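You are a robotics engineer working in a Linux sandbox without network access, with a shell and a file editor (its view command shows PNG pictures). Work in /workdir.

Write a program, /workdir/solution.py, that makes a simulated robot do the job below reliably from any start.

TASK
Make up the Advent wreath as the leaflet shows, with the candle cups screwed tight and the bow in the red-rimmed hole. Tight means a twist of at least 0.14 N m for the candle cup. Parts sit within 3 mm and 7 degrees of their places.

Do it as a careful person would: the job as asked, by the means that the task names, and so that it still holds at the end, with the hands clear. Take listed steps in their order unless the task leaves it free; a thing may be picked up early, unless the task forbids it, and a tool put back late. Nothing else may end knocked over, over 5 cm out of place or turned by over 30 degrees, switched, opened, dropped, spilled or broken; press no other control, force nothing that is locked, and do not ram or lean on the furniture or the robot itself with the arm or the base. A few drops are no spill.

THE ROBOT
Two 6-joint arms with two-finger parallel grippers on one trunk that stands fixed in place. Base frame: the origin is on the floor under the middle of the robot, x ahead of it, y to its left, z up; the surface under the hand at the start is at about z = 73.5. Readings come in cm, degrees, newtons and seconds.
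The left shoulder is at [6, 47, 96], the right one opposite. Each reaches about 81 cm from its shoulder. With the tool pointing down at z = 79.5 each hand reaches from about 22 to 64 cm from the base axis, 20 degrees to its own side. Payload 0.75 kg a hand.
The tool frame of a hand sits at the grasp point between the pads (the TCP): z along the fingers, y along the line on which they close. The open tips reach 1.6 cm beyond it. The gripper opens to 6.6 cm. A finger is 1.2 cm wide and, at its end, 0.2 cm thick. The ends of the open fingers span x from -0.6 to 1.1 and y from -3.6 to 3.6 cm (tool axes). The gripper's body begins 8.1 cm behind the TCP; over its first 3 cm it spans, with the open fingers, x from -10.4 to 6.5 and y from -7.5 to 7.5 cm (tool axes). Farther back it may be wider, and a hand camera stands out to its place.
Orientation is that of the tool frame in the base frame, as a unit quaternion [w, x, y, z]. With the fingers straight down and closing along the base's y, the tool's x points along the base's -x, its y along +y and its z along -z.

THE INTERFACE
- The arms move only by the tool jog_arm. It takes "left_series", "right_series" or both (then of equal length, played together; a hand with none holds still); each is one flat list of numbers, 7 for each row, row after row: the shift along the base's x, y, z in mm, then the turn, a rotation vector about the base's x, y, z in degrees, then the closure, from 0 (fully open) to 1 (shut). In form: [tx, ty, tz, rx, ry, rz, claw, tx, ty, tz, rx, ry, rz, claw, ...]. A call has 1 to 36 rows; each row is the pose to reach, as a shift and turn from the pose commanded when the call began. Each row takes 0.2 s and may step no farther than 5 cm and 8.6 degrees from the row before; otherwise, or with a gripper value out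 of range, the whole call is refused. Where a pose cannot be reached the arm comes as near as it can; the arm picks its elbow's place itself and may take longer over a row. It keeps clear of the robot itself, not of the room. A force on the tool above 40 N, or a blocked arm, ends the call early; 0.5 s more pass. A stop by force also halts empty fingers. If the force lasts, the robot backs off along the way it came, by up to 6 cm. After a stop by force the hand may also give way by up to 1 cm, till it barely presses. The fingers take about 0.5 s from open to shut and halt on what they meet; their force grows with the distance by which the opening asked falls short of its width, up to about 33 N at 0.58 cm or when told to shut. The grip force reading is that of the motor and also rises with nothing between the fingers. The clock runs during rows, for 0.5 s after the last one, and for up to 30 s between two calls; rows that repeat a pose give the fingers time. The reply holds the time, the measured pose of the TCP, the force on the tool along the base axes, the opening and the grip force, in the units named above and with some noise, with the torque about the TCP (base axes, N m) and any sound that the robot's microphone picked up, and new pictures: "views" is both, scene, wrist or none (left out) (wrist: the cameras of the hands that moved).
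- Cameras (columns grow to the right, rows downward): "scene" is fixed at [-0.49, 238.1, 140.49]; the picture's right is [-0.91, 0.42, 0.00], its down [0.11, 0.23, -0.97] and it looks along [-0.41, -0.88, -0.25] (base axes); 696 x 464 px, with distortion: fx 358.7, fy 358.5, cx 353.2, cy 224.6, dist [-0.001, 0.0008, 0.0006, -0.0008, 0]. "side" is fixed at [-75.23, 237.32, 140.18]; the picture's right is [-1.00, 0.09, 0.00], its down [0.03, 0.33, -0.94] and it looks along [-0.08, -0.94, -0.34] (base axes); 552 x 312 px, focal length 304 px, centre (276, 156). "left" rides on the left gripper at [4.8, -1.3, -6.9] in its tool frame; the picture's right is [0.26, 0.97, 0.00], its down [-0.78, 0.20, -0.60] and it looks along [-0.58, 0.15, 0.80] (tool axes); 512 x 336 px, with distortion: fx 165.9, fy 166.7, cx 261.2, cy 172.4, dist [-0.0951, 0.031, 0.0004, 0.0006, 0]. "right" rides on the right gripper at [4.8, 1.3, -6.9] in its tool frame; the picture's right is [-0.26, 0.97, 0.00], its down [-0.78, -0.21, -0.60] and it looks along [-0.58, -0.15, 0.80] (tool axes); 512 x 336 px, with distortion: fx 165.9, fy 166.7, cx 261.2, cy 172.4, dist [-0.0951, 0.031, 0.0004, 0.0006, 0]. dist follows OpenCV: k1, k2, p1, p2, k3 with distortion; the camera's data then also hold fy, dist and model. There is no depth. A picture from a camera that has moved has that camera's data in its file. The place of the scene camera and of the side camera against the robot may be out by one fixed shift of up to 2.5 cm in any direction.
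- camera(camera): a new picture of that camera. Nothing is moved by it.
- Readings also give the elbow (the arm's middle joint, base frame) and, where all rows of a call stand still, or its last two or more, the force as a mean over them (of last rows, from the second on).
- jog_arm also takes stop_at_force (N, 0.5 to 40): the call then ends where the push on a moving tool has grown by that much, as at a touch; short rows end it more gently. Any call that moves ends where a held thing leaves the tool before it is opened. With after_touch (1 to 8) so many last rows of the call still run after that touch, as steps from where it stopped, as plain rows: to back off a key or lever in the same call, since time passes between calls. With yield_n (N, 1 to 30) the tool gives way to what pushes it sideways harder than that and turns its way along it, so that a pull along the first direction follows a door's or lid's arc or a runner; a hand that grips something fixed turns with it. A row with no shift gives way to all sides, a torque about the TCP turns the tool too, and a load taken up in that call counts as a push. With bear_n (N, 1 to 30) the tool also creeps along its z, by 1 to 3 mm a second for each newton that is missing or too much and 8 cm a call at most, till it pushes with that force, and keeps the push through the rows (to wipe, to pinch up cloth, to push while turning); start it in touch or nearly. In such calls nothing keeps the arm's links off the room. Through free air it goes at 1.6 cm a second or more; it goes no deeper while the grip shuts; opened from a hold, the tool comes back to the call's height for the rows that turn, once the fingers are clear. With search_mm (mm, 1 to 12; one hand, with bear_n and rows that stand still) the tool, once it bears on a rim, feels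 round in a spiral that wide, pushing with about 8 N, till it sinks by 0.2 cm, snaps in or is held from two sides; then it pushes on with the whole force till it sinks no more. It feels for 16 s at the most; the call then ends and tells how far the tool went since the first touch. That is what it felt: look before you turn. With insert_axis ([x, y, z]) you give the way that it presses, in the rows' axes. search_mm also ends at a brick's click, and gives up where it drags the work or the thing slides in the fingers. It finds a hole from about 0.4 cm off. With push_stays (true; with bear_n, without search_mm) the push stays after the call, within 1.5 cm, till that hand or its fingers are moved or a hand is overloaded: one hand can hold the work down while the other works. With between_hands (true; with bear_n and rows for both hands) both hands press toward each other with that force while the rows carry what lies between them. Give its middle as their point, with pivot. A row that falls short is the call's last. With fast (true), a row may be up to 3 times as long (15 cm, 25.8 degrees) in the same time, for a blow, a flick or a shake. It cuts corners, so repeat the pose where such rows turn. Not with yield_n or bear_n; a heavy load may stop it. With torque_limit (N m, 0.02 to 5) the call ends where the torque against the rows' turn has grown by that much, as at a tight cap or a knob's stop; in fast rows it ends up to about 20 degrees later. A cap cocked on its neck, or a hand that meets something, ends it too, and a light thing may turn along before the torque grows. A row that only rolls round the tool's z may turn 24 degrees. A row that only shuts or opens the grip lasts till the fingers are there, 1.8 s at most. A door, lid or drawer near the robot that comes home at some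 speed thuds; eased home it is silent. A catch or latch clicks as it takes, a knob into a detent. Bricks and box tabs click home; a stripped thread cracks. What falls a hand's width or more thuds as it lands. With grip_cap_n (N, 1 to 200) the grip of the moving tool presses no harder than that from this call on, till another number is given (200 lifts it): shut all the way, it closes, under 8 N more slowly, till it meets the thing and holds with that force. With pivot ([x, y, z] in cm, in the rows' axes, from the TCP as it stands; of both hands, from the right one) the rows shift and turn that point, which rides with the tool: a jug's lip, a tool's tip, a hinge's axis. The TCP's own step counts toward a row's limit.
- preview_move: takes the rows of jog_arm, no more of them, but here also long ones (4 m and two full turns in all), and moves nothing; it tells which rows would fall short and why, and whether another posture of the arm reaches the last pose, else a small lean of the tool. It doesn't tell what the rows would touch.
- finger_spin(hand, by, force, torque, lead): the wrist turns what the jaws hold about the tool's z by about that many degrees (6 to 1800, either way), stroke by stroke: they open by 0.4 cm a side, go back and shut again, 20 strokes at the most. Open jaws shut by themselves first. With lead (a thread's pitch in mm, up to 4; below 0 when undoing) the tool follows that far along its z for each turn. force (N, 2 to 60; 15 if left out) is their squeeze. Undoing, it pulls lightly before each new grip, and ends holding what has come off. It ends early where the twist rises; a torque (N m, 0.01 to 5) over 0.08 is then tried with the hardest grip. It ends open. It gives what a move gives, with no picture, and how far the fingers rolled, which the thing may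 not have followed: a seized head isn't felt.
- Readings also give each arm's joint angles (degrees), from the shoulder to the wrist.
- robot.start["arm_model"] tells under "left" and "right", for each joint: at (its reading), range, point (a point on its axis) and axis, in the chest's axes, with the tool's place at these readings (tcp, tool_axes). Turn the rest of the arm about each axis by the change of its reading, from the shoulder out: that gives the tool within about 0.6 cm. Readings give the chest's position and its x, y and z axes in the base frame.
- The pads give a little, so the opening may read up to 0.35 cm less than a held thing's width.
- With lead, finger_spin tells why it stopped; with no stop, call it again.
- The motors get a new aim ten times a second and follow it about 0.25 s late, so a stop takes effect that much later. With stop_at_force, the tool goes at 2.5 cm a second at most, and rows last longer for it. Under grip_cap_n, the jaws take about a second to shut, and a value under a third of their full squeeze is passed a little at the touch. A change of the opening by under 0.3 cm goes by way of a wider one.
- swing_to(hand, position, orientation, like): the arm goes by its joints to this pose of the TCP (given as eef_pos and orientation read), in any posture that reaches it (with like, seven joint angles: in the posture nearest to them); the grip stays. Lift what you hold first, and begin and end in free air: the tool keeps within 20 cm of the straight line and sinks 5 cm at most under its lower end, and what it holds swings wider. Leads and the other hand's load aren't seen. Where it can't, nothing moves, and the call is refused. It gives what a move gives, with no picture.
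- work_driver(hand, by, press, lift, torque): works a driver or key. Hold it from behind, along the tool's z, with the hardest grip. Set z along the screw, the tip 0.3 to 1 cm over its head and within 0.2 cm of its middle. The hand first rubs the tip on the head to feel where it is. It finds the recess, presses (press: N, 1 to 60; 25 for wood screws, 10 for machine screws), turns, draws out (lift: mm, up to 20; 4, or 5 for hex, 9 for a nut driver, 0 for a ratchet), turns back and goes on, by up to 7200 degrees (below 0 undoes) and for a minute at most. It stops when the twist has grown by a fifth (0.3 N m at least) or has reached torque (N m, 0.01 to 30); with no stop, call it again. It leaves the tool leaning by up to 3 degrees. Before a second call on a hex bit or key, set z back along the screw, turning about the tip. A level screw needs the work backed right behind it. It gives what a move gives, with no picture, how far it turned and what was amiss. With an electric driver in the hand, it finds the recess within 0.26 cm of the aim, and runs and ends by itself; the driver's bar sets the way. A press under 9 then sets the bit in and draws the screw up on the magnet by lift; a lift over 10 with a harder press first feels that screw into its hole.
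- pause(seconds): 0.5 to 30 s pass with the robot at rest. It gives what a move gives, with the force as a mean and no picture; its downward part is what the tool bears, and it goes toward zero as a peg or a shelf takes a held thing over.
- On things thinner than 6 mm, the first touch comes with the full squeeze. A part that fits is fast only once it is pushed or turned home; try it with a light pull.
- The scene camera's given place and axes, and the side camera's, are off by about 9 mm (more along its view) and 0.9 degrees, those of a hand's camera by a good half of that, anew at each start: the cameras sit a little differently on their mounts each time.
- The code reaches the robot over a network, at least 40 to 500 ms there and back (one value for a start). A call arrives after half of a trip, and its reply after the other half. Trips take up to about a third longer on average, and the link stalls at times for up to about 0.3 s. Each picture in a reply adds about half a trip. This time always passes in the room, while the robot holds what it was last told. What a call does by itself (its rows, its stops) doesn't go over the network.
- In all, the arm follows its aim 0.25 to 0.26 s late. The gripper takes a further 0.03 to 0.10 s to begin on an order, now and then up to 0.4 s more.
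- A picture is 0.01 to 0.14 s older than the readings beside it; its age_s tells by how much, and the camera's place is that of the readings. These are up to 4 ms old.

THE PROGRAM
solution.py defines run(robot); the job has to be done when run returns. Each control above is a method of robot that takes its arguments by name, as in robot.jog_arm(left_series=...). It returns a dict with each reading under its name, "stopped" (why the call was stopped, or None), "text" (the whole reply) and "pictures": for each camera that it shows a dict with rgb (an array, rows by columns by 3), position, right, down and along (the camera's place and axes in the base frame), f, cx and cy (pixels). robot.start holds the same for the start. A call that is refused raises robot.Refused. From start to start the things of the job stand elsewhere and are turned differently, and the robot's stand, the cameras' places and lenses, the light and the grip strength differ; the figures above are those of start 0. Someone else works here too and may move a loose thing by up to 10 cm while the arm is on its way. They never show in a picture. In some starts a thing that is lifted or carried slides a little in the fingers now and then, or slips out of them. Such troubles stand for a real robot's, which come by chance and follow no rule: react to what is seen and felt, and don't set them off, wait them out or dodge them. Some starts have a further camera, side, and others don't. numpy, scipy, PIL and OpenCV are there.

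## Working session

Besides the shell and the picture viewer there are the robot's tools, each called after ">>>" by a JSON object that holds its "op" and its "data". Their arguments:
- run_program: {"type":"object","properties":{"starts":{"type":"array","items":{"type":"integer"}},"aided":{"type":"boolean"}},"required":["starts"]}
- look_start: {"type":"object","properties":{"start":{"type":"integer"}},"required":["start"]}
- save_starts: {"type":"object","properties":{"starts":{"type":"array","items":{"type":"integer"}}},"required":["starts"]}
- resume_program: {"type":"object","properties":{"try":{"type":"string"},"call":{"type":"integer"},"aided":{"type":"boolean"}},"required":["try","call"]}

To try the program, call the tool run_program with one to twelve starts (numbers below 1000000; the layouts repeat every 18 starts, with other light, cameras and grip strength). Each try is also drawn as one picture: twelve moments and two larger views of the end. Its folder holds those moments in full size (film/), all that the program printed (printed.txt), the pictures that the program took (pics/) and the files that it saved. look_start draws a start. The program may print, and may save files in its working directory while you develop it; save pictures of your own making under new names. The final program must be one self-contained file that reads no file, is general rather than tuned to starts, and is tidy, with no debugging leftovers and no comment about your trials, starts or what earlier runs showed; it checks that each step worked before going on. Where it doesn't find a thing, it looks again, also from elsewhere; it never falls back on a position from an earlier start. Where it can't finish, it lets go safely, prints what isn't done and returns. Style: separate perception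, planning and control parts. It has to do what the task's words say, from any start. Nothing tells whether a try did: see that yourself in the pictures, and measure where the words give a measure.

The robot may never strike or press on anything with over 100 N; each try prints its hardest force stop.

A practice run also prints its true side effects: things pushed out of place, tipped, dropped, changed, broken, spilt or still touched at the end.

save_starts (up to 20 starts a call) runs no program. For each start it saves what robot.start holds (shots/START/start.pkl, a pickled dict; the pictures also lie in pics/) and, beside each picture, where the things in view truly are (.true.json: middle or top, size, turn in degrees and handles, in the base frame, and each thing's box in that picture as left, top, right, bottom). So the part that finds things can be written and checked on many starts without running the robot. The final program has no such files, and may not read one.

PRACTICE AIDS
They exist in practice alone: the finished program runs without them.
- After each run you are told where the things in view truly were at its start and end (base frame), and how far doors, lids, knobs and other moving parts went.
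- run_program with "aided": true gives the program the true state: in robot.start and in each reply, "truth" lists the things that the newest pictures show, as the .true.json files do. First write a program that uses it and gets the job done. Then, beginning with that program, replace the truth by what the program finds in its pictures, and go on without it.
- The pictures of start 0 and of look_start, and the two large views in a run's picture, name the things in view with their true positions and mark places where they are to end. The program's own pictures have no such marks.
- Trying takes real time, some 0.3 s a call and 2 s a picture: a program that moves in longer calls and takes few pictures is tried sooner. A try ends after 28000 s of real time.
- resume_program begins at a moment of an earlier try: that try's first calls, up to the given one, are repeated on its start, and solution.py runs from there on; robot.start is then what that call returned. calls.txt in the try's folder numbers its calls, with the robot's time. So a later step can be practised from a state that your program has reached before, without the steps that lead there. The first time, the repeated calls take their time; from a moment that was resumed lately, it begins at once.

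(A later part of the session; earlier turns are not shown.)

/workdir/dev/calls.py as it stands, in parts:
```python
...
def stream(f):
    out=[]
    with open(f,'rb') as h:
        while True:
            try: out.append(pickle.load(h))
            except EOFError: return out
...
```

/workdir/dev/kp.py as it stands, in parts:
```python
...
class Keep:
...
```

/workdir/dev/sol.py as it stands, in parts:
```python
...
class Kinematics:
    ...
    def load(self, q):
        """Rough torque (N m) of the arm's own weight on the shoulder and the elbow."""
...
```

```bash
cd /workdir/dev; export OMP_NUM_THREADS=1; cat calls.py | head -30; python3 - <<'E'
from calls import stream
import numpy as np
np.set_printoptions(precision=2,suppress=True,linewidth=200)
C=stream('/workdir/runs/028_start55/calls.pkl')
for n,name,kw,r in C:
    if 866<=n<=876:
        k={a:(np.array(b).reshape(-1,7)[[0,-1]] if 'series' in a else b) for a,b in kw.items()}
        print(n,name,{a:len(b)//7 for a,b in kw.items() if 'series' in a},k)
        print('    ',r.get('time'),r.get('left_eef_pos'),r.get('left_wrist_force'),r.get('left_wrist_torque'),r.get('left_finger_gap'),r.get('left_grasp_force'),r.get('stopped'))
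E
```

```text
from sol import *
import pickle
np.set_printoptions(precision=2,suppress=True,linewidth=220)
def stream(f):
    out=[]
    with open(f,'rb') as h:
        while True:
            try: out.append(pickle.load(h))
            except EOFError: return out
ST=pickle.load(open('/workdir/shots/0/start.pkl','rb'))
KIN={s:Kinematics(ST,s) for s in SIDES}
def joints(r,s):
    q=np.array(r[s+'_joint angles'],float)[Kinematics.MOVING]
    place,_,piv,sp=KIN[s].chain(q); J=np.cross(sp,place-piv).T*RAD; miss=np.array(r[s+'_eef_pos'])-place
    return q+J.T@np.linalg.solve(J@J.T+0.1*np.eye(3),miss)
def tau(r,s):
    q=joints(r,s); place,_,piv,sp=KIN[s].chain(q)
    return np.cross(sp,place-piv)@np.array(r[s+'_wrist_force'])/100+sp@np.array(r[s+'_wrist_torque'])
def show(C,a,b,s):
    for n,name,kw,r,*_ in C[a-1:b]:
        p=C[n-2][3]; ser=kw.get(s+'_series')
        if ser is None: continue
        row=np.array(ser[-7:-1]); q0=joints(p,s); place,_,piv,sp=KIN[s].chain(q0)
        J=np.vstack([np.cross(sp,place-piv).T*RAD*10,sp.T]); dq=np.linalg.solve(J,row)
        f=lambda v,k='%5.2f':' '.join(k%x for x in v)
        print(n,len(ser)//7,'cmd',f(row[:3],'%5.1f'),'got',f(10*(np.array(r[s+'_eef_pos'])-p[s+'_eef_pos']),'%5.1f'),'| dqc',f(dq[:5]),'| dq',f((joints(r,s)-q0)[:5]),'| tau',f(tau(r,s)[:5]))
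    print(q0)
866 jog_arm {'left_series': 2, 'right_series': 2} {'left_series': array([[0., 0., 0., 0., 0., 0., 1.],
       [0., 0., 0., 0., 0., 0., 1.]]), 'right_series': array([[0. , 0. , 0. , 0. , 0. , 0. , 0.9],
       [0. , 0. , 0. , 0. , 0. , 0. , 0.9]]), 'views': 'wrist'}
     2317.8 [48.06, 19.34, 83.87] [-4.7, 0.7, 3.9] [0.1, 0.13, 0.01] 2.92 32.8 None
867 jog_arm {'left_series': 10} {'left_series': array([[ -2.63,   0.79,   9.45,  -0.18,   0.12,   0.05,   1.  ],
       [  1.6 ,   0.51, -13.17,   0.17,  -0.05,   0.08,   1.  ]])}
     2321.3 [48.26, 19.39, 82.5] [-5.2, 1.1, 4.2] [0.1, 0.16, 0.03] 2.92 33.1 None
868 jog_arm {'left_series': 14} {'left_series': array([[-1.97,  0.84, 12.26, -0.18,  0.14,  0.16,  1.  ],
       [-0.19,  0.08, -5.39,  0.08, -0.02,  0.04,  1.  ]])}
     2324.8 [48.26, 19.36, 82.05] [-6.1, 2.7, 5.5] [0.13, 0.18, -0.01] 2.92 32.4 None
869 jog_arm {'left_series': 19} {'left_series': array([[ 0.  , -0.  , -0.14, -1.07,  1.83,  0.62,  1.  ],
       [ 0.  ,  0.  , -2.5 , -0.  ,  0.  ,  0.  ,  1.  ]])}
     2325.6 [47.2, 18.26, 81.47] [-0.4, -3.8, -5.8] [-0.19, -0.06, -0.1] 2.25 32.8 stopped in row 1 (left hand): the force on the tool passed its limit at 48 N (the readings are from after the stop); the commanded pose is now the measured one
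870 jog_arm {'left_series': 7} {'left_series': array([[-1.48,  0.19, 10.97, -0.12,  0.08, -0.07,  1.  ],
       [-5.14,  0.15, 52.36, -0.65,  0.28, -0.36,  1.  ]])}
     2327.7 [47.01, 19.02, 85.3] [4.6, -4.8, -17.6] [0.13, -0.68, 0.16] 2.37 33.2 None
871 jog_arm {'right_series': 7} {'right_series': array([[ -1.89,  -0.36,   8.89,   0.35,  -0.15,   0.02,   0.9 ],
       [-15.59, -12.85,  55.95,   0.79,  -0.31,   0.19,   0.9 ]])}
     2329.9 [46.99, 19.03, 85.32] [4.4, -4.0, -16.9] [0.12, -0.71, 0.12] 2.37 33.3 None
872 jog_arm {'right_series': 15} {'right_series': array([[  11.77,  -35.48,   18.27,   -2.66,    1.61,   -1.9 ,    0.9 ],
       [-158.07, -455.58,  118.18,  -19.89,   36.77,   -9.09,    0.9 ]])}
     2333.6 [46.98, 19.04, 85.38] [3.9, -3.6, -16.4] [0.13, -0.63, 0.09] 2.37 33.1 None
873 jog_arm {'left_series': 2} {'left_series': array([[0., 0., 0., 0., 0., 0., 1.],
       [0., 0., 0., 0., 0., 0., 1.]]), 'views': 'wrist'}
     2334.9 [46.97, 19.05, 85.39] [3.0, -4.3, -16.8] [0.15, -0.59, 0.1] 2.37 33.1 None
874 jog_arm {'left_series': 20} {'left_series': array([[ -11.72,  -14.18,    4.46,   -1.88,    3.83,   -3.18,    1.  ],
       [-197.83,  -57.82,    4.04,   41.47,   72.65,   -4.54,    1.  ]])}
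     2337.4 [39.67, 12.83, 88.78] [3.0, -0.8, 1.8] [-0.04, 0.09, -0.13] 0.0 17.5 stopped in row 9 (left hand): the held thing left the tool; the commanded pose is now the measured one
875 jog_arm {'left_series': 3} {'left_series': array([[0.  , 0.  , 0.  , 0.  , 0.  , 0.  , 0.82],
       [0.  , 0.  , 0.  , 0.  , 0.  , 0.  , 0.82]])}
     2338.8 [39.66, 12.87, 88.61] [-0.8, -0.4, 1.5] [0.03, -0.09, 0.12] 1.2 0.1 None
876 jog_arm {'left_series': 7} {'left_series': array([[ 3.95,  6.67,  4.67,  0.03, -0.19,  0.39,  0.82],
       [13.41, 32.17, 31.26, -0.1 , -0.37,  0.49,  0.82]])}
     2340.9 [40.93, 15.96, 91.04] [5.9, -2.2, -4.7] [0.07, -0.06, 0.14] 1.2 0.1 None
```

```bash
cd /workdir; cat src/60_control.py
```

```text
# ======================================================================
# Control: moving the arms in true coordinates
# ======================================================================

class Trouble(Exception):
    """Something went otherwise than planned, and the step has to begin afresh."""


class Arms:
    """Turns true joint paths into rows, allowing for zero errors, sag and the joints' dead band."""

    SAG = np.array([0.17, 0.15])
    DEAD_BAND = np.array([0.27, 0.12, 0.38, 0.12, 0.12, 0.25])
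    LOADED_BAND = 0.085
    ROWS = 36

    def __init__(self, robot, kinematics, calibration):
        self.robot, self.kinematics, self.calibration = robot, kinematics, calibration
        self.reply = robot.start
        self.aim = {side: self.reading(side) - self.sag(side, self.reading(side)) for side in SIDES}
        self.claw = dict.fromkeys(SIDES, 0.0)
        self.held = dict.fromkeys(SIDES)

    def reading(self, side):
        """Joint readings, sharpened by the finer reading of the tool's place."""
        q = np.array(self.reply[side + "_joint angles"], float)[Kinematics.MOVING]
        place, _, pivots, spins = self.kinematics[side].chain(q)
        jacobian = np.cross(spins, place - pivots).T * RAD
        miss = np.array(self.reply[side + "_eef_pos"]) - place
        return q + jacobian.T @ np.linalg.solve(jacobian @ jacobian.T + 0.1 * np.eye(3), miss)

    def joints(self, side):
        q = self.reading(side)
        return q + self.calibration.joint_error(side, q)

    def pose(self, side):
        return self.kinematics[side].forward(self.joints(side))

    def gap(self, side):
        return self.reply[side + "_finger_gap"]

    def coming_gap(self, side):
        return self.gap(side) if self.claw[side] == 1 else OPEN * (1 - self.claw[side])

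    def slipped(self, side):
        return self.held[side] is not None and self.gap(side) < 0.55 * width_of(self.held[side].kind)

    def force(self, side):  # dev
        return np.array(self.reply[side + "_wrist_force"])  # dev

    def sag(self, side, q):
        return np.r_[0, self.SAG * self.kinematics[side].load(q), 0, 0, 0]

    def dead_band(self, side, q):
        return self.DEAD_BAND + np.r_[0, self.LOADED_BAND * abs(self.kinematics[side].load(q)[0]), 0, 0, 0, 0]

    def at_ease(self, side):
        """The commanded joints, brought within the dead band of where the arm rests."""
        q = self.reading(side)
        rest, room = q - self.sag(side, q), self.dead_band(side, q) + 0.1
        return np.clip(self.aim[side], rest - room, rest + room)

    def resync(self, side):
        self.aim[side] = self.at_ease(side)

    def ease(self, side):
        """Stop pressing on anything."""
        self.send(side, self.subdivide(side, [self.at_ease(side)], 0.5))

    def come_free(self, side):
        """Rise from a press that may have shifted the commanded pose, and take that up again in free air."""
        self.nudge(side, 1.8 * UP, rows=4, hold=1)
        self.resync(side)

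    def views(self):
        pictures = self.reply["pictures"]
        return {side: self.calibration.adopt(View(pictures[side], side, self.reading(side), self.gap(side)))
                for side in SIDES if side in pictures}

    def look(self, sides):
        """Pictures from some hands, once they stand still."""
        still = {side + "_series": 2 * ([0.0] * 6 + [self.claw[side]]) for side in sides}
        self.reply = self.robot.jog_arm(**still, views="wrist")
        return self.views()

    def commands(self, side, path):
        """Commanded joints that bring the true joints along a path."""
        q = self.reading(side)
        play = self.aim[side] - q + self.sag(side, q)
        commands = []
        for true in path:
            wanted = true - self.calibration.joint_error(side, true)
            step = wanted - q
            share = np.clip(np.abs(step) / 0.08, 0, 1)
            play = play + share * (np.sign(step) * self.dead_band(side, wanted) - play)
            q = wanted
            commands.append(q - self.sag(side, q) + play)
        return commands

    def subdivide(self, side, commands, pace):
        """Add commands in between so that no row is longer than the pace allows."""
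        forward = self.kinematics[side].forward
        dense, previous = [], self.aim[side]
        for q in commands:
            fine = np.linspace(previous, q, 2 + int(np.abs(q - previous).max() / 2))
            poses = [forward(point) for point in fine]
            cost = np.cumsum([0] + [max(norm(b[0] - a[0]) / 4.5, norm(turn_vector(b[1] @ a[1].T)) / 7.8,
                                        np.abs(fine[1] - fine[0]).max() / 10) / pace
                                    for a, b in zip(poses, poses[1:])]) + 1e-6 * np.arange(len(fine))
            shares = np.interp(np.linspace(0, cost[-1], 1 + int(np.ceil(cost[-1])))[1:], cost,
                               np.linspace(0, 1, len(fine)))
            dense += [previous + share * (q - previous) for share in shares]
            previous = q
        return dense

    def send(self, side, commands, picture=False, **options):
        """Play commanded joints as rows. Returns False if they were stopped."""
        forward = self.kinematics[side].forward
        for first in range(0, len(commands), self.ROWS):
            chunk = commands[first:first + self.ROWS]
            origin, axes = forward(self.aim[side])
            series = [float(value) for place, turned in map(forward, chunk)
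                      for value in (*(10 * (place - origin)), *turn_vector(turned @ axes.T), self.claw[side])]
            if picture and first + self.ROWS >= len(commands):
                options["views"] = "wrist"
            self.reply = self.robot.jog_arm(**{side + "_series": series}, **options)
            self.aim[side] = chunk[-1]
            if self.reply["stopped"]:
                self.resync(side)
                return False
        return True

    def follow(self, side, path, pace=1.0, settle=1, learn=0.5, **options):
        """Run a true joint path; in free air, learn from where it ends. Returns False if it was stopped."""
        commands = self.subdivide(side, self.commands(side, path), pace)
        if not self.send(side, commands + commands[-1:] * settle, **options):
            return False
        self.aim[side] = self.aim[side] - learn * np.clip(path[-1] - self.joints(side), -1.5, 1.5)
        return True

    def line(self, side, place, axes=None, step=1.5):
        """True joint path along a straight line from the present pose, or None if it leaves the reach."""
        origin, start = self.pose(side)
        spin = np.zeros(3) if axes is None else turn_vector(axes @ start.T)
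        count = int(np.ceil(max(norm(place - origin) / step, norm(spin) / 6, 1e-3)))
        path, previous = [], self.joints(side)
        for share in np.arange(1, count + 1) / count:
            previous = self.kinematics[side].inverse(origin + share * (place - origin), turn(share * spin) @ start,
                                                     previous)
            if previous is None:
                return None
            path.append(previous)
        return path

    def point(self, side, local):
        place, axes = self.pose(side)
        return place + axes @ local

    def nudge(self, side, shift=(0, 0, 0), spin=(0, 0, 0), rows=1, hold=0, **options):
        """Plain rows from the commanded pose, for work in contact."""
        shift, spin = np.asarray(shift, float), np.asarray(spin, float)
        shares = np.minimum(np.arange(1, rows + hold + 1) / rows, 1)
        series = [float(value) for share in shares for value in (*(10 * share * shift), *(share * spin),
                                                                  self.claw[side])]
        place, axes = self.kinematics[side].forward(self.aim[side])
        aim = self.kinematics[side].inverse(place + shift, turn(spin) @ axes, self.aim[side])
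        if aim is not None:
            self.aim[side] = aim
        self.reply = self.robot.jog_arm(**{side + "_series": series}, **options)
        if self.reply["stopped"] or "bear_n" in options:
            self.resync(side)
        return self.reply

    def set_gap(self, side, gap, hold=1, **options):
        self.claw[side] = float(np.clip(1 - gap / OPEN, 0, 1))
        return self.nudge(side, hold=hold, **options)

    def slide(self, side, shift, pace=0.4, **options):
        """Shift the tool along a straight line. Returns False if it can't or was stopped."""
        path = self.line(side, self.pose(side)[0] + shift)
        return path is not None and self.follow(side, path, pace, **options)

    def lower(self, side, local, depth, lag):
        """Go down in small steps till a point has sunk by a depth or trails its command by a lag. Returns how far."""
        start, asked, sunk = self.point(side, local)[2], 0.0, 0.0
        while sunk < depth and asked - sunk < lag:
            self.nudge(side, -0.25 * UP, rows=2)
            asked, sunk = asked + 0.25, start - self.point(side, local)[2]
            trace("      lower", asked, round(sunk, 2), self.point(side, local), self.force(side), self.gap(side))  # dev
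        return sunk


class Plumb:
    """Lands a held part's foot on a spot. Each joint always arrives from one side, so errors repeat and are learnt."""

    BACK_OFF = np.array([0.5, 0.4, 0.5, 0.7, 0.5, 0.7])

    def __init__(self, arms, side, axes):
        self.arms, self.side, self.axes = arms, side, axes
        self.error, self.rehearsals = np.zeros(3), 0
        place, _, pivots, spins = arms.kinematics[side].chain(arms.joints(side))
        rising = np.linalg.solve(np.vstack([np.cross(spins, place - pivots).T, spins.T]), np.r_[UP, 0, 0, 0])
        self.back_off = np.copysign(self.BACK_OFF, rising)

    def foot(self):
        return self.arms.point(self.side, self.arms.held[self.side].foot)

    def down(self, goal, run):
        """Postures that bring the foot straight down onto a goal."""
        place, q = goal - self.error - self.axes @ self.arms.held[self.side].foot, self.arms.joints(self.side)
        path = [self.arms.kinematics[self.side].inverse(place + height * UP, self.axes, q)
                for height in np.linspace(run, 0, 1 + int(np.ceil(run / 0.3)))]
        if any(posture is None for posture in path):
            raise Trouble("out of reach")
        return path

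    def land(self, goal, run):
        """Rise, back off and come down the last run to a goal. Returns how far from it the foot ends."""
        arms, side = self.arms, self.side
        rise = arms.line(side, arms.pose(side)[0] + max(goal[2] + run - self.foot()[2], 0.1) * UP, step=0.7) or []
        path = self.down(goal, run)
        if not arms.follow(side, rise + 2 * [path[0] + self.back_off] + path, learn=0):
            raise Trouble(arms.reply["stopped"])
        return self.foot() - goal

    def rehearse(self, goal, run):
        miss = self.land(goal, run)
        self.rehearsals += 1
        self.error += miss * max(0.6, 1 / self.rehearsals)
        return miss

    def sway(self, depth, width):
        """Go on down by a depth while the last joint, which has least play, swings the foot to and fro."""
        arms, side = self.arms, self.side
        place, axes = arms.kinematics[side].forward(arms.aim[side])
        low = arms.kinematics[side].inverse(place - depth * UP, axes, arms.aim[side])
        if low is None:
            raise Trouble("out of reach")
        rows = np.arange(1, 19)
        commands = np.linspace(arms.aim[side], low, len(rows) + 1)[1:]
        swing = min(width / max(abs(arms.held[side].foot[0]), 0.3) / RAD, 8.5)
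        commands[:, 5] += swing * np.minimum(1, np.minimum(rows / 3, (19 - rows) / 6)) * np.sin(rows * np.pi / 3)
        if not arms.send(side, [*commands, low]):
            raise Trouble(arms.reply["stopped"])

    def feel(self, mouth):
        """Touch a stud's top with the cup's rim, then press the cup onto the stud or else feel round for the way onto
        it. Returns whether the cup sank."""
        self.land(mouth + 0.5 * frame(UP, self.axes[:, 1])[:, 1] - 0.4 * UP, 1.6)
        on_top = self.foot()[2] - 0.27
        trace("    touched", 10 * (self.foot() - mouth) @ frame(UP, self.axes[:, 1]))  # dev
        self.land(mouth - 0.3 * UP, 1.8)
        trace("    landed", 10 * (self.foot() - mouth) @ frame(UP, self.axes[:, 1]), self.arms.force(self.side))  # dev
        self.sway(0.3, 0.2)
        trace("    pressed", 10 * (self.foot() - mouth) @ frame(UP, self.axes[:, 1]), self.arms.force(self.side))  # dev
        if self.foot()[2] > on_top:
            self.arms.nudge(self.side, rows=2, bear_n=4, search_mm=4, insert_axis=[0, 0, -1])
            trace("    felt", 10 * (self.foot() - mouth) @ frame(UP, self.axes[:, 1]), said(self.arms.reply))  # dev
        if self.foot()[2] > on_top:
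            self.arms.come_free(self.side)
            return False
        return True

    def enter(self, mouth):
        """Lower the foot into a mouth, and on till it is home. Returns False if it stands on the rim instead."""
        kind = self.arms.held[self.side].kind
        for _ in range(3):
            miss = self.rehearse(mouth + 0.25 * UP, 1.5)
            trace("    dry", 10 * miss)  # dev
            if norm(miss) < 0.1:
                break
        if kind == "cup":
            return self.feel(mouth)
        self.land(mouth - 0.3 * UP, 2.05)
        trace("    landed", 10 * (self.foot() - mouth) @ frame(UP, self.axes[:, 1]), self.arms.force(self.side))  # dev
        for depth, width, least in ((0.25, 0.45, 0.35), (0.8, 0.2, 0.85)):
            self.sway(depth, width)
            trace("    swayed", 10 * (self.foot() - mouth) @ frame(UP, self.axes[:, 1]), self.arms.force(self.side))  # dev
            if self.foot()[2] > mouth[2] - least:
                return False
        home = mouth[2] - HANDLING[kind].depth + (0.3 if kind in PICKS else -0.1)
        for _ in range(3):
            if self.foot()[2] > home + 0.15:
                self.sway(min(self.foot()[2] - home, 0.6), 0.1)
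                trace("    in", 10 * (self.foot() - mouth) @ frame(UP, self.axes[:, 1]), self.arms.force(self.side))  # dev
        return True


class Screwing:
    """Turns a cup clockwise stroke by stroke, learning from each where its axis is."""

    RUN_IN, RISE, PUSH = 8.0, 0.5, 0.2
    THREAD = 1000.0
    # Twists (N m) over that of turning freely: suspect, tight, tight with a margin, and tight for certain.
    SUSPECT, ENOUGH, TIGHT, FIRM = 0.12, 0.17, 0.2, 0.26

    def __init__(self, arms, side, pivot, span, turned):
        self.arms, self.side, self.pivot, self.turned = arms, side, pivot, turned
        self.axes = arms.pose(side)[1]
        self.ends = span[0], span[1] - self.RUN_IN
        self.free = []

    def angle(self):
        return turn_vector(self.arms.pose(self.side)[1] @ self.axes.T)[2]

    def miss(self):
        return self.arms.point(self.side, CUP_PAD) - self.pivot

    def twist(self):
        """The torque of the wrist's last joint, its own friction included."""
        return -np.dot(self.arms.reply[self.side + "_wrist_torque"], self.arms.pose(self.side)[1][:, 2])

    def excess(self):
        return self.twist() - np.median(self.free)

    def path(self, angles, heights, step):
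        """Postures through some angles and heights."""
        stations = np.r_[0, np.cumsum(np.maximum(np.ceil(np.abs(np.diff(angles)) / step), 1))]
        path, q = [], self.arms.joints(self.side)
        for station in np.arange(stations[-1]) + 1:
            axes = about_z(np.interp(station, stations, angles)) @ self.axes
            place = self.pivot + np.interp(station, stations, heights) * UP - axes @ CUP_PAD
            q = self.arms.kinematics[self.side].inverse(place, axes, q)
            if q is None:
                raise Trouble("out of reach")
            path.append(q)
        return path

    def wind_back(self):
        """Let go, swing back, and grip anew."""
        arms, side, start = self.arms, self.side, self.ends[1]
        arms.set_gap(side, SWING_GAP, hold=0)
        if not self.free:
            arms.come_free(side)
        for _ in range(4):
            now = self.angle()
            path = self.path([now, now, start + self.RUN_IN, start], [0, self.RISE, self.RISE, 0], 7.5)
            path.insert(-2, path[-3])
            ran = arms.follow(side, path, learn=0.7)
            trace("      back", ran, self.miss(), arms.force(side))  # dev
            if ran and norm(self.miss()) < 0.2:
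                break
        if not ran or norm(self.miss()) > 0.45:
            raise Trouble("the fingers can't get round the cup")
        self.free.append(self.twist())
        arms.set_gap(side, 0, hold=0, grip_cap_n=40)
        if not 0.85 < arms.gap(side) / width_of("cup") < 1.15:
            raise Trouble("the fingers missed the cup")

    def turn(self, most, step=4.0, **options):
        """Turn on by an angle, or to the end of the stroke. Returns False if that was stopped."""
        start, before = self.angle(), self.miss()
        push = self.PUSH if most > 20 else self.PUSH / 2
        path = self.path([start, max(self.ends[0], start - most)], [-self.PUSH / 2, -push], step)
        ran = self.arms.follow(self.side, path, settle=0, learn=0, **options)
        swept = self.angle() - start
        self.turned -= swept
        trace("    turned %d %d" % (-swept, self.turned), ran, "twist %.2f excess %.2f" % (self.twist(), self.excess()), before, self.miss(), self.arms.gap(self.side), self.pivot)  # dev
        if self.arms.gap(self.side) < 0.8 * width_of("cup"):
            raise Trouble("the fingers slid off the cup")
        if swept < -45:
            spin = about_z(swept)[:2, :2]
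            axis = np.linalg.solve(np.eye(2) - spin, self.miss()[:2] - spin @ before[:2])
            self.pivot = self.pivot + np.r_[np.clip(0.5 * axis, -0.2, 0.2), 0]
        return ran

    def spent(self):
        """Whether the hand is at the end of its stroke, or has rolled away round the cup."""
        return self.angle() < self.ends[0] + 4 or norm(self.miss()[:2]) > 0.4

    def stroke(self):
        """One stroke, in short turns at its start and near the thread's end. Returns whether the cup turned freely."""
        self.wind_back()
        most, torque = 12, 0.3
        while self.turn(most, torque_limit=torque) and self.excess() < self.SUSPECT + 0.1 * (len(self.free) < 3):
            if self.turned < self.THREAD:
                self.free.append(self.twist())
            if self.spent():
                return True
            most, torque = max(self.THREAD + 40 - self.turned, 12), 0.12 if self.turned < self.THREAD else 0.3
        return False

    def creep(self):
        """Turn in small steps. Returns the greatest twist that two in a row bore, for it rises and falls as the pads
        slide over a tight cup's facets."""
        twists, peak = [], 0.0
        while len(twists) < 10 and peak < self.FIRM:
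            if self.spent():
                self.wind_back()
            self.turn(4, 2)
            twists.append(self.excess())
            peak = max(peak, sum(twists[-2:]) / 2)
        return peak

    def tighten(self):
        """Screw the cup down till fresh grips in a row find it tight; more of them if that comes before the thread's
        end. Returns whether they did."""
        twists, limit = [], self.turned + 1.6 * self.THREAD
        while self.turned < limit:
            if twists:
                self.wind_back()
            elif self.stroke():
                continue
            twist = self.creep()
            trace("    crept", twist, len(self.free), np.median(self.free))  # dev
            twists = twists + [twist] if twist > self.SUSPECT else []
            spare = len(twists) - (2 if self.turned > self.THREAD else 5)
            if spare >= 0 and np.mean(twists[-2:]) > self.TIGHT or spare >= 2 and np.mean(twists[-4:]) > self.ENOUGH:
                return True
        return False
```

```bash
cd /workdir/dev; export OMP_NUM_THREADS=1; cat > b2.py <<'E'
from kp import *
K=Keep('028_start55')
V,f=K[115]; a=np.hstack([v.rgb for v in V])
V,f=K[116]; V2,w=K[117]
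b=np.hstack([V[0].rgb,V2[0].rgb]); c=np.hstack([V2[1].rgb,V2[3].rgb])
cv2.imwrite('/tmp/w/a.png',np.vstack([a,b,c])[...,::-1])
E
python3 b2.py; ls ../runs/028_start55/film
```

```text
00_0s.png
01_78s.png
02_143s.png
03_346s.png
04_540s.png
05_937s.png
06_1166s.png
07_1594s.png
08_1959s.png
09_2675s.png
10_3122s.png
11_3545s.png
```

View /tmp/w/a.png

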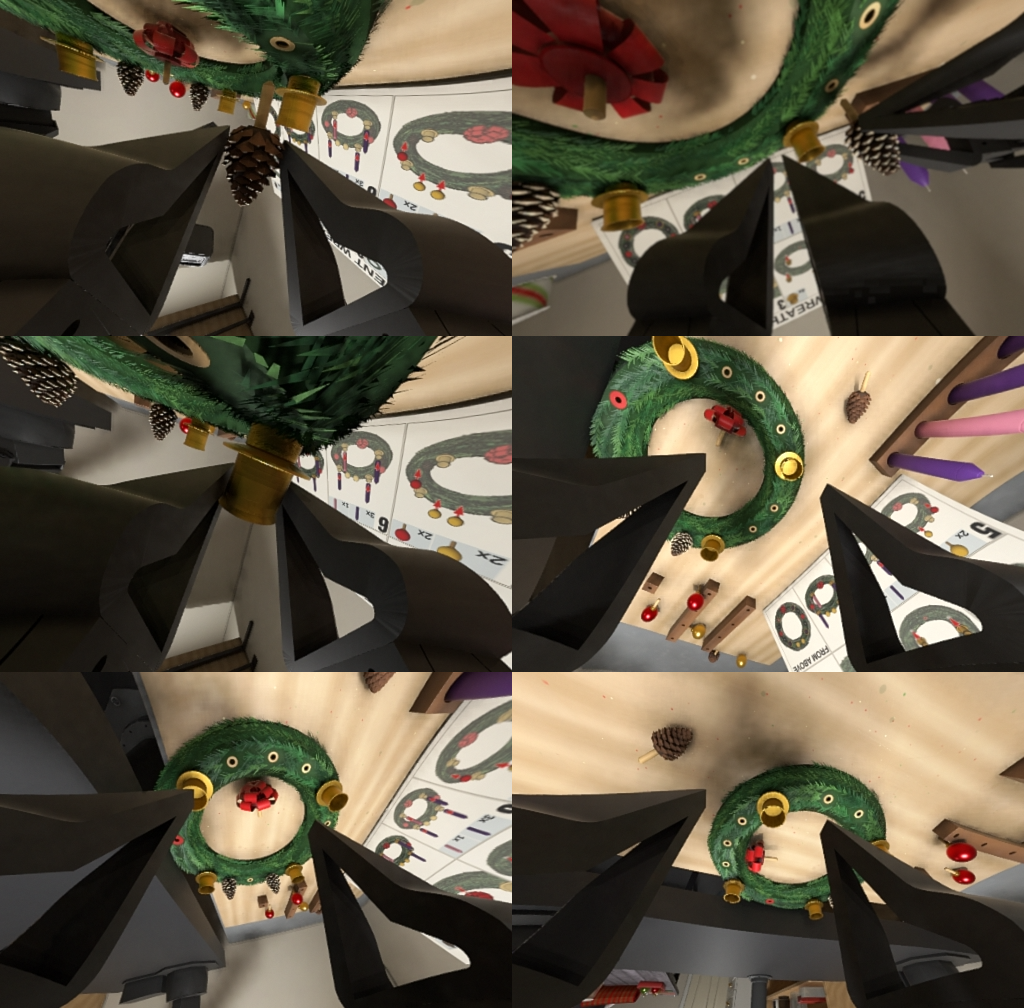

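```bash
cd /workdir; cat src/45_world.py; grep -h "in hand" runs/02[678]_*/dev.log | sed -E 's/.*\] ([0-9.]+) (-?[0-9.]+) #.*/\2/' | sort -n | awk '{a[NR]=$1} END{print NR; for(i=1;i<=30;i++) printf "%s ",a[i]; print ""; print a[int(NR/2)]}'; python3 - <<'E'
import json,glob,collections
D=collections.defaultdict(list)
for s in range(18):
    f=sorted(glob.glob(f'/workdir/shots/{s}/pics/*.true.json'))[0]
    T=json.load(open(f))['things']
    for t in T: D[t['name']].append(t['tilt'])
for k,v in D.items(): print(k,sorted(collections.Counter(int(x/5+.5)*5 for x in v).items()))
E
```

```text
# ======================================================================
# Perception: what stands where
# ======================================================================

class World:
    """The wreath, the parts and the fixed things round them, as distances for the planner."""

    CELL = 0.25
    BOARD, RACK, RIM = 0.9, 2.5, 3.0
    CUP_SEAT = 0.05
    LEAFLET_DEPTH, LEAFLET_HEIGHT = 22.0, 27.0
    TRUNK_FRONT, TRUNK_TOP = 16.5, 89.0
    TABLE_DEPTH, TABLE_WIDTH = 46.0, 68.0

    def __init__(self, calibration):
        self.centre, self.yaw = calibration.values[:3].copy(), calibration.values[3]
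        self.board = self.centre[2] - self.RIM
        self.area = np.array([[self.TRUNK_FRONT + 2, self.centre[1] - 66], [self.centre[0] + 38, self.centre[1] + 62]])
        self.cells = np.stack(np.meshgrid(*(np.arange(low, high, self.CELL) for low, high in self.area.T),
                                          indexing="ij"), axis=-1)
        self.to_board = np.full(self.cells.shape[:2], -1, np.float32)
        self.to_rack = self.to_board + 50
        self.leaflet = self.centre[0] + RING + 4, self.centre[1] - 22, self.centre[1] + 22
        self.corner = self.centre[:2] + [self.TABLE_DEPTH, -self.TABLE_WIDTH]
        self.headroom = 14.0
        self.loose, self.seated = [], {}

    def site(self, index):
        return self.centre + RING * heading(BEARINGS[index] + self.yaw)

    def mark(self, index):
        return standing("hole" if SITES[index][1] == "hole" else "disc", self.site(index))

    def seat(self, index, kind):
        """Where a part belongs."""
        height = -2.2 if kind in PICKS else self.CUP_SEAT + (1.1 if kind in CANDLES else 0)
        return standing(kind, self.site(index) + height * UP)

    def topmost(self, index):
        return self.seat(index, self.seated[index][-1]) if self.seated.get(index) else self.mark(index)

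    def parts(self, but=None):
        seated = [self.seat(index, kind) for index, kinds in self.seated.items() for kind in kinds]
        return [part for part in self.loose if part is not but] + seated

    def on_wreath(self, point):
        return abs(norm((point - self.centre)[:2]) - RING) < 3.5

    def plain_board(self, point):
        """Whether the board is known to lie all round under a point."""
        return not self.on_wreath(point) and self.beside(point[None], self.to_board)[0] < -4

    def at_edge(self, point):
        """Whether the board is known to end near a point, so that a part may lean on its edge there."""
        return not self.headroom and abs(self.beside(point[None], self.to_board)[0]) < 2.5

    def sits(self, part, index):
        """Whether a part is in its place; a cup may have yet to be screwed down."""
        offset = part.centre - self.seat(index, part.kind).centre
        return norm(offset[:2]) < 0.5 and offset[2] < (1.2 if part.kind == "cup" else 0.4) and part.tilt < 10

    def level(self, height):
        return np.concatenate([self.cells, np.full(self.cells.shape[:2] + (1,), self.board + height)], axis=-1)

    def map_leaflet(self, views):
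        """The leaflet is the pale thing that stands on the board behind the wreath."""
        (grey,), _ = consensus(views, self.level(0), ["grey"])
        x, y = self.cells[:, 0, 0], self.cells[0, :, 1]
        middle = grey[:, np.abs(y - self.centre[1]) < 10].mean(axis=1)
        rows = np.flatnonzero((middle > 0.4) & (x > self.centre[0] + RING))
        if len(rows):
            pale = (grey[rows[0]:rows[0] + 8].mean(axis=0) > 0.3) & (np.abs(y - self.centre[1]) < 30)
            labels, _ = ndimage.label(ndimage.binary_closing(pale, iterations=12))
            span = y[labels == np.bincount(labels[labels > 0], minlength=1).argmax()]
            self.leaflet = x[rows[0]] - 1.0, span.min() - 0.5, span.max() + 0.5

    def map_ground(self, views):
        """Where the board ends and where the racks stand."""
        views = without(views, self.loose, 0.15)
        (grey,), weight = consensus(views, self.level(0), ["grey"])
        weight = np.minimum(weight, 1)
        table = ndimage.gaussian_filter(grey * weight, 4) > 0.55 * ndimage.gaussian_filter(weight, 4) + 1e-3
        self.to_board = self.CELL * signed_distance(~table)
        (rack,), weight = consensus(views, self.level(self.RACK - 0.2), ["rack"])
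        rack = ndimage.binary_closing((rack > 0.55) & (weight > 0.5), iterations=3)
        self.to_rack = self.CELL * signed_distance(ndimage.binary_opening(rack, iterations=2))
        self.headroom = 0.0

    def beside(self, points, to_edge):
        """How far points lie beside the edge of something mapped; below zero over it."""
        inside = np.all((points[:, :2] > self.area[0]) & (points[:, :2] < self.area[1] - self.CELL), axis=1)
        return np.where(inside, sample(to_edge, (points[:, 1::-1] - self.area[0, ::-1]) / self.CELL), 50)

    def slab_distance(self, points, to_edge, top):
        return corner_distance(self.beside(points, to_edge), points[:, 2] - top)

    def fixed_distance(self, points):
        """To the leaflet, the wreath, the robot's trunk, the walls and the spool in their corner."""
        x, y, z = points.T
        front, right, left = self.leaflet
        half, height = self.LEAFLET_DEPTH / 2, self.LEAFLET_HEIGHT
        slope = (np.abs(x - front - half) * height + (z - self.board - height) * half) / np.hypot(half, height)
        leaflet = corner_distance(slope, np.maximum(right - y, y - left))
        out = np.maximum(np.abs(np.hypot(x - self.centre[0], y - self.centre[1]) - RING) - 1.2, 0)
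        wreath = np.hypot(out, np.maximum(z - self.centre[2] + 1.7, 0)) - 1.7
        trunk = np.maximum(x - self.TRUNK_FRONT, z - self.TRUNK_TOP)
        back, side = self.corner[0] - x, y - self.corner[1]
        spool = np.maximum(np.hypot(back - 9, side - 9) - 7.5, z - self.board - 8)
        return np.min([leaflet, wreath, trunk, back, side, spool], axis=0)

    def distance(self, points, without=(), give=0.0):
        """To the nearest thing, leaving out some loose parts and letting the others yield by a give."""
        nearest = np.minimum(self.fixed_distance(points), points[:, 2] - self.board - self.headroom + self.BOARD)
        low = np.flatnonzero(points[:, 2] < self.board + 23)
        points, least = points[low], nearest[low]
        if len(low):
            least = np.minimum(least, self.slab_distance(points, self.to_board, self.board))
            least = np.minimum(least, self.slab_distance(points, self.to_rack, self.board + self.RACK))
        for part in self.parts():
            if part not in without:
                reach = part.shape.middle + 5
                near = np.flatnonzero((np.abs(points[:, 0] - part.centre[0]) < reach)
                                      & (np.abs(points[:, 1] - part.centre[1]) < reach))
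                yields = give if part in self.loose and part.kind not in CANDLES else 0
                least[near] = np.minimum(least[near], part.distance(points[near]) + yields)
        nearest[low] = least
        return nearest
204
-0.07 0.13 0.15 0.21 0.21 0.23 0.26 0.26 0.29 0.30 0.32 0.35 0.35 0.36 0.37 0.37 0.39 0.39 0.39 0.41 0.41 0.42 0.43 0.44 0.46 0.48 0.49 0.50 0.51 0.51 
0.67
pink candle [(0, 18)]
purple candle [(0, 54)]
pine cone pick [(0, 2), (50, 3), (70, 1), (80, 1), (85, 1), (95, 47), (115, 3), (120, 10)]
red bauble pick [(5, 2), (55, 1), (70, 27), (90, 1), (120, 1), (125, 1)]
gold bauble pick [(5, 1), (25, 1), (70, 28), (100, 1), (110, 3)]
bow pick [(0, 10), (45, 6), (50, 2)]
candle cup [(0, 57), (50, 2), (55, 3)]
fir ring [(0, 1)]
```

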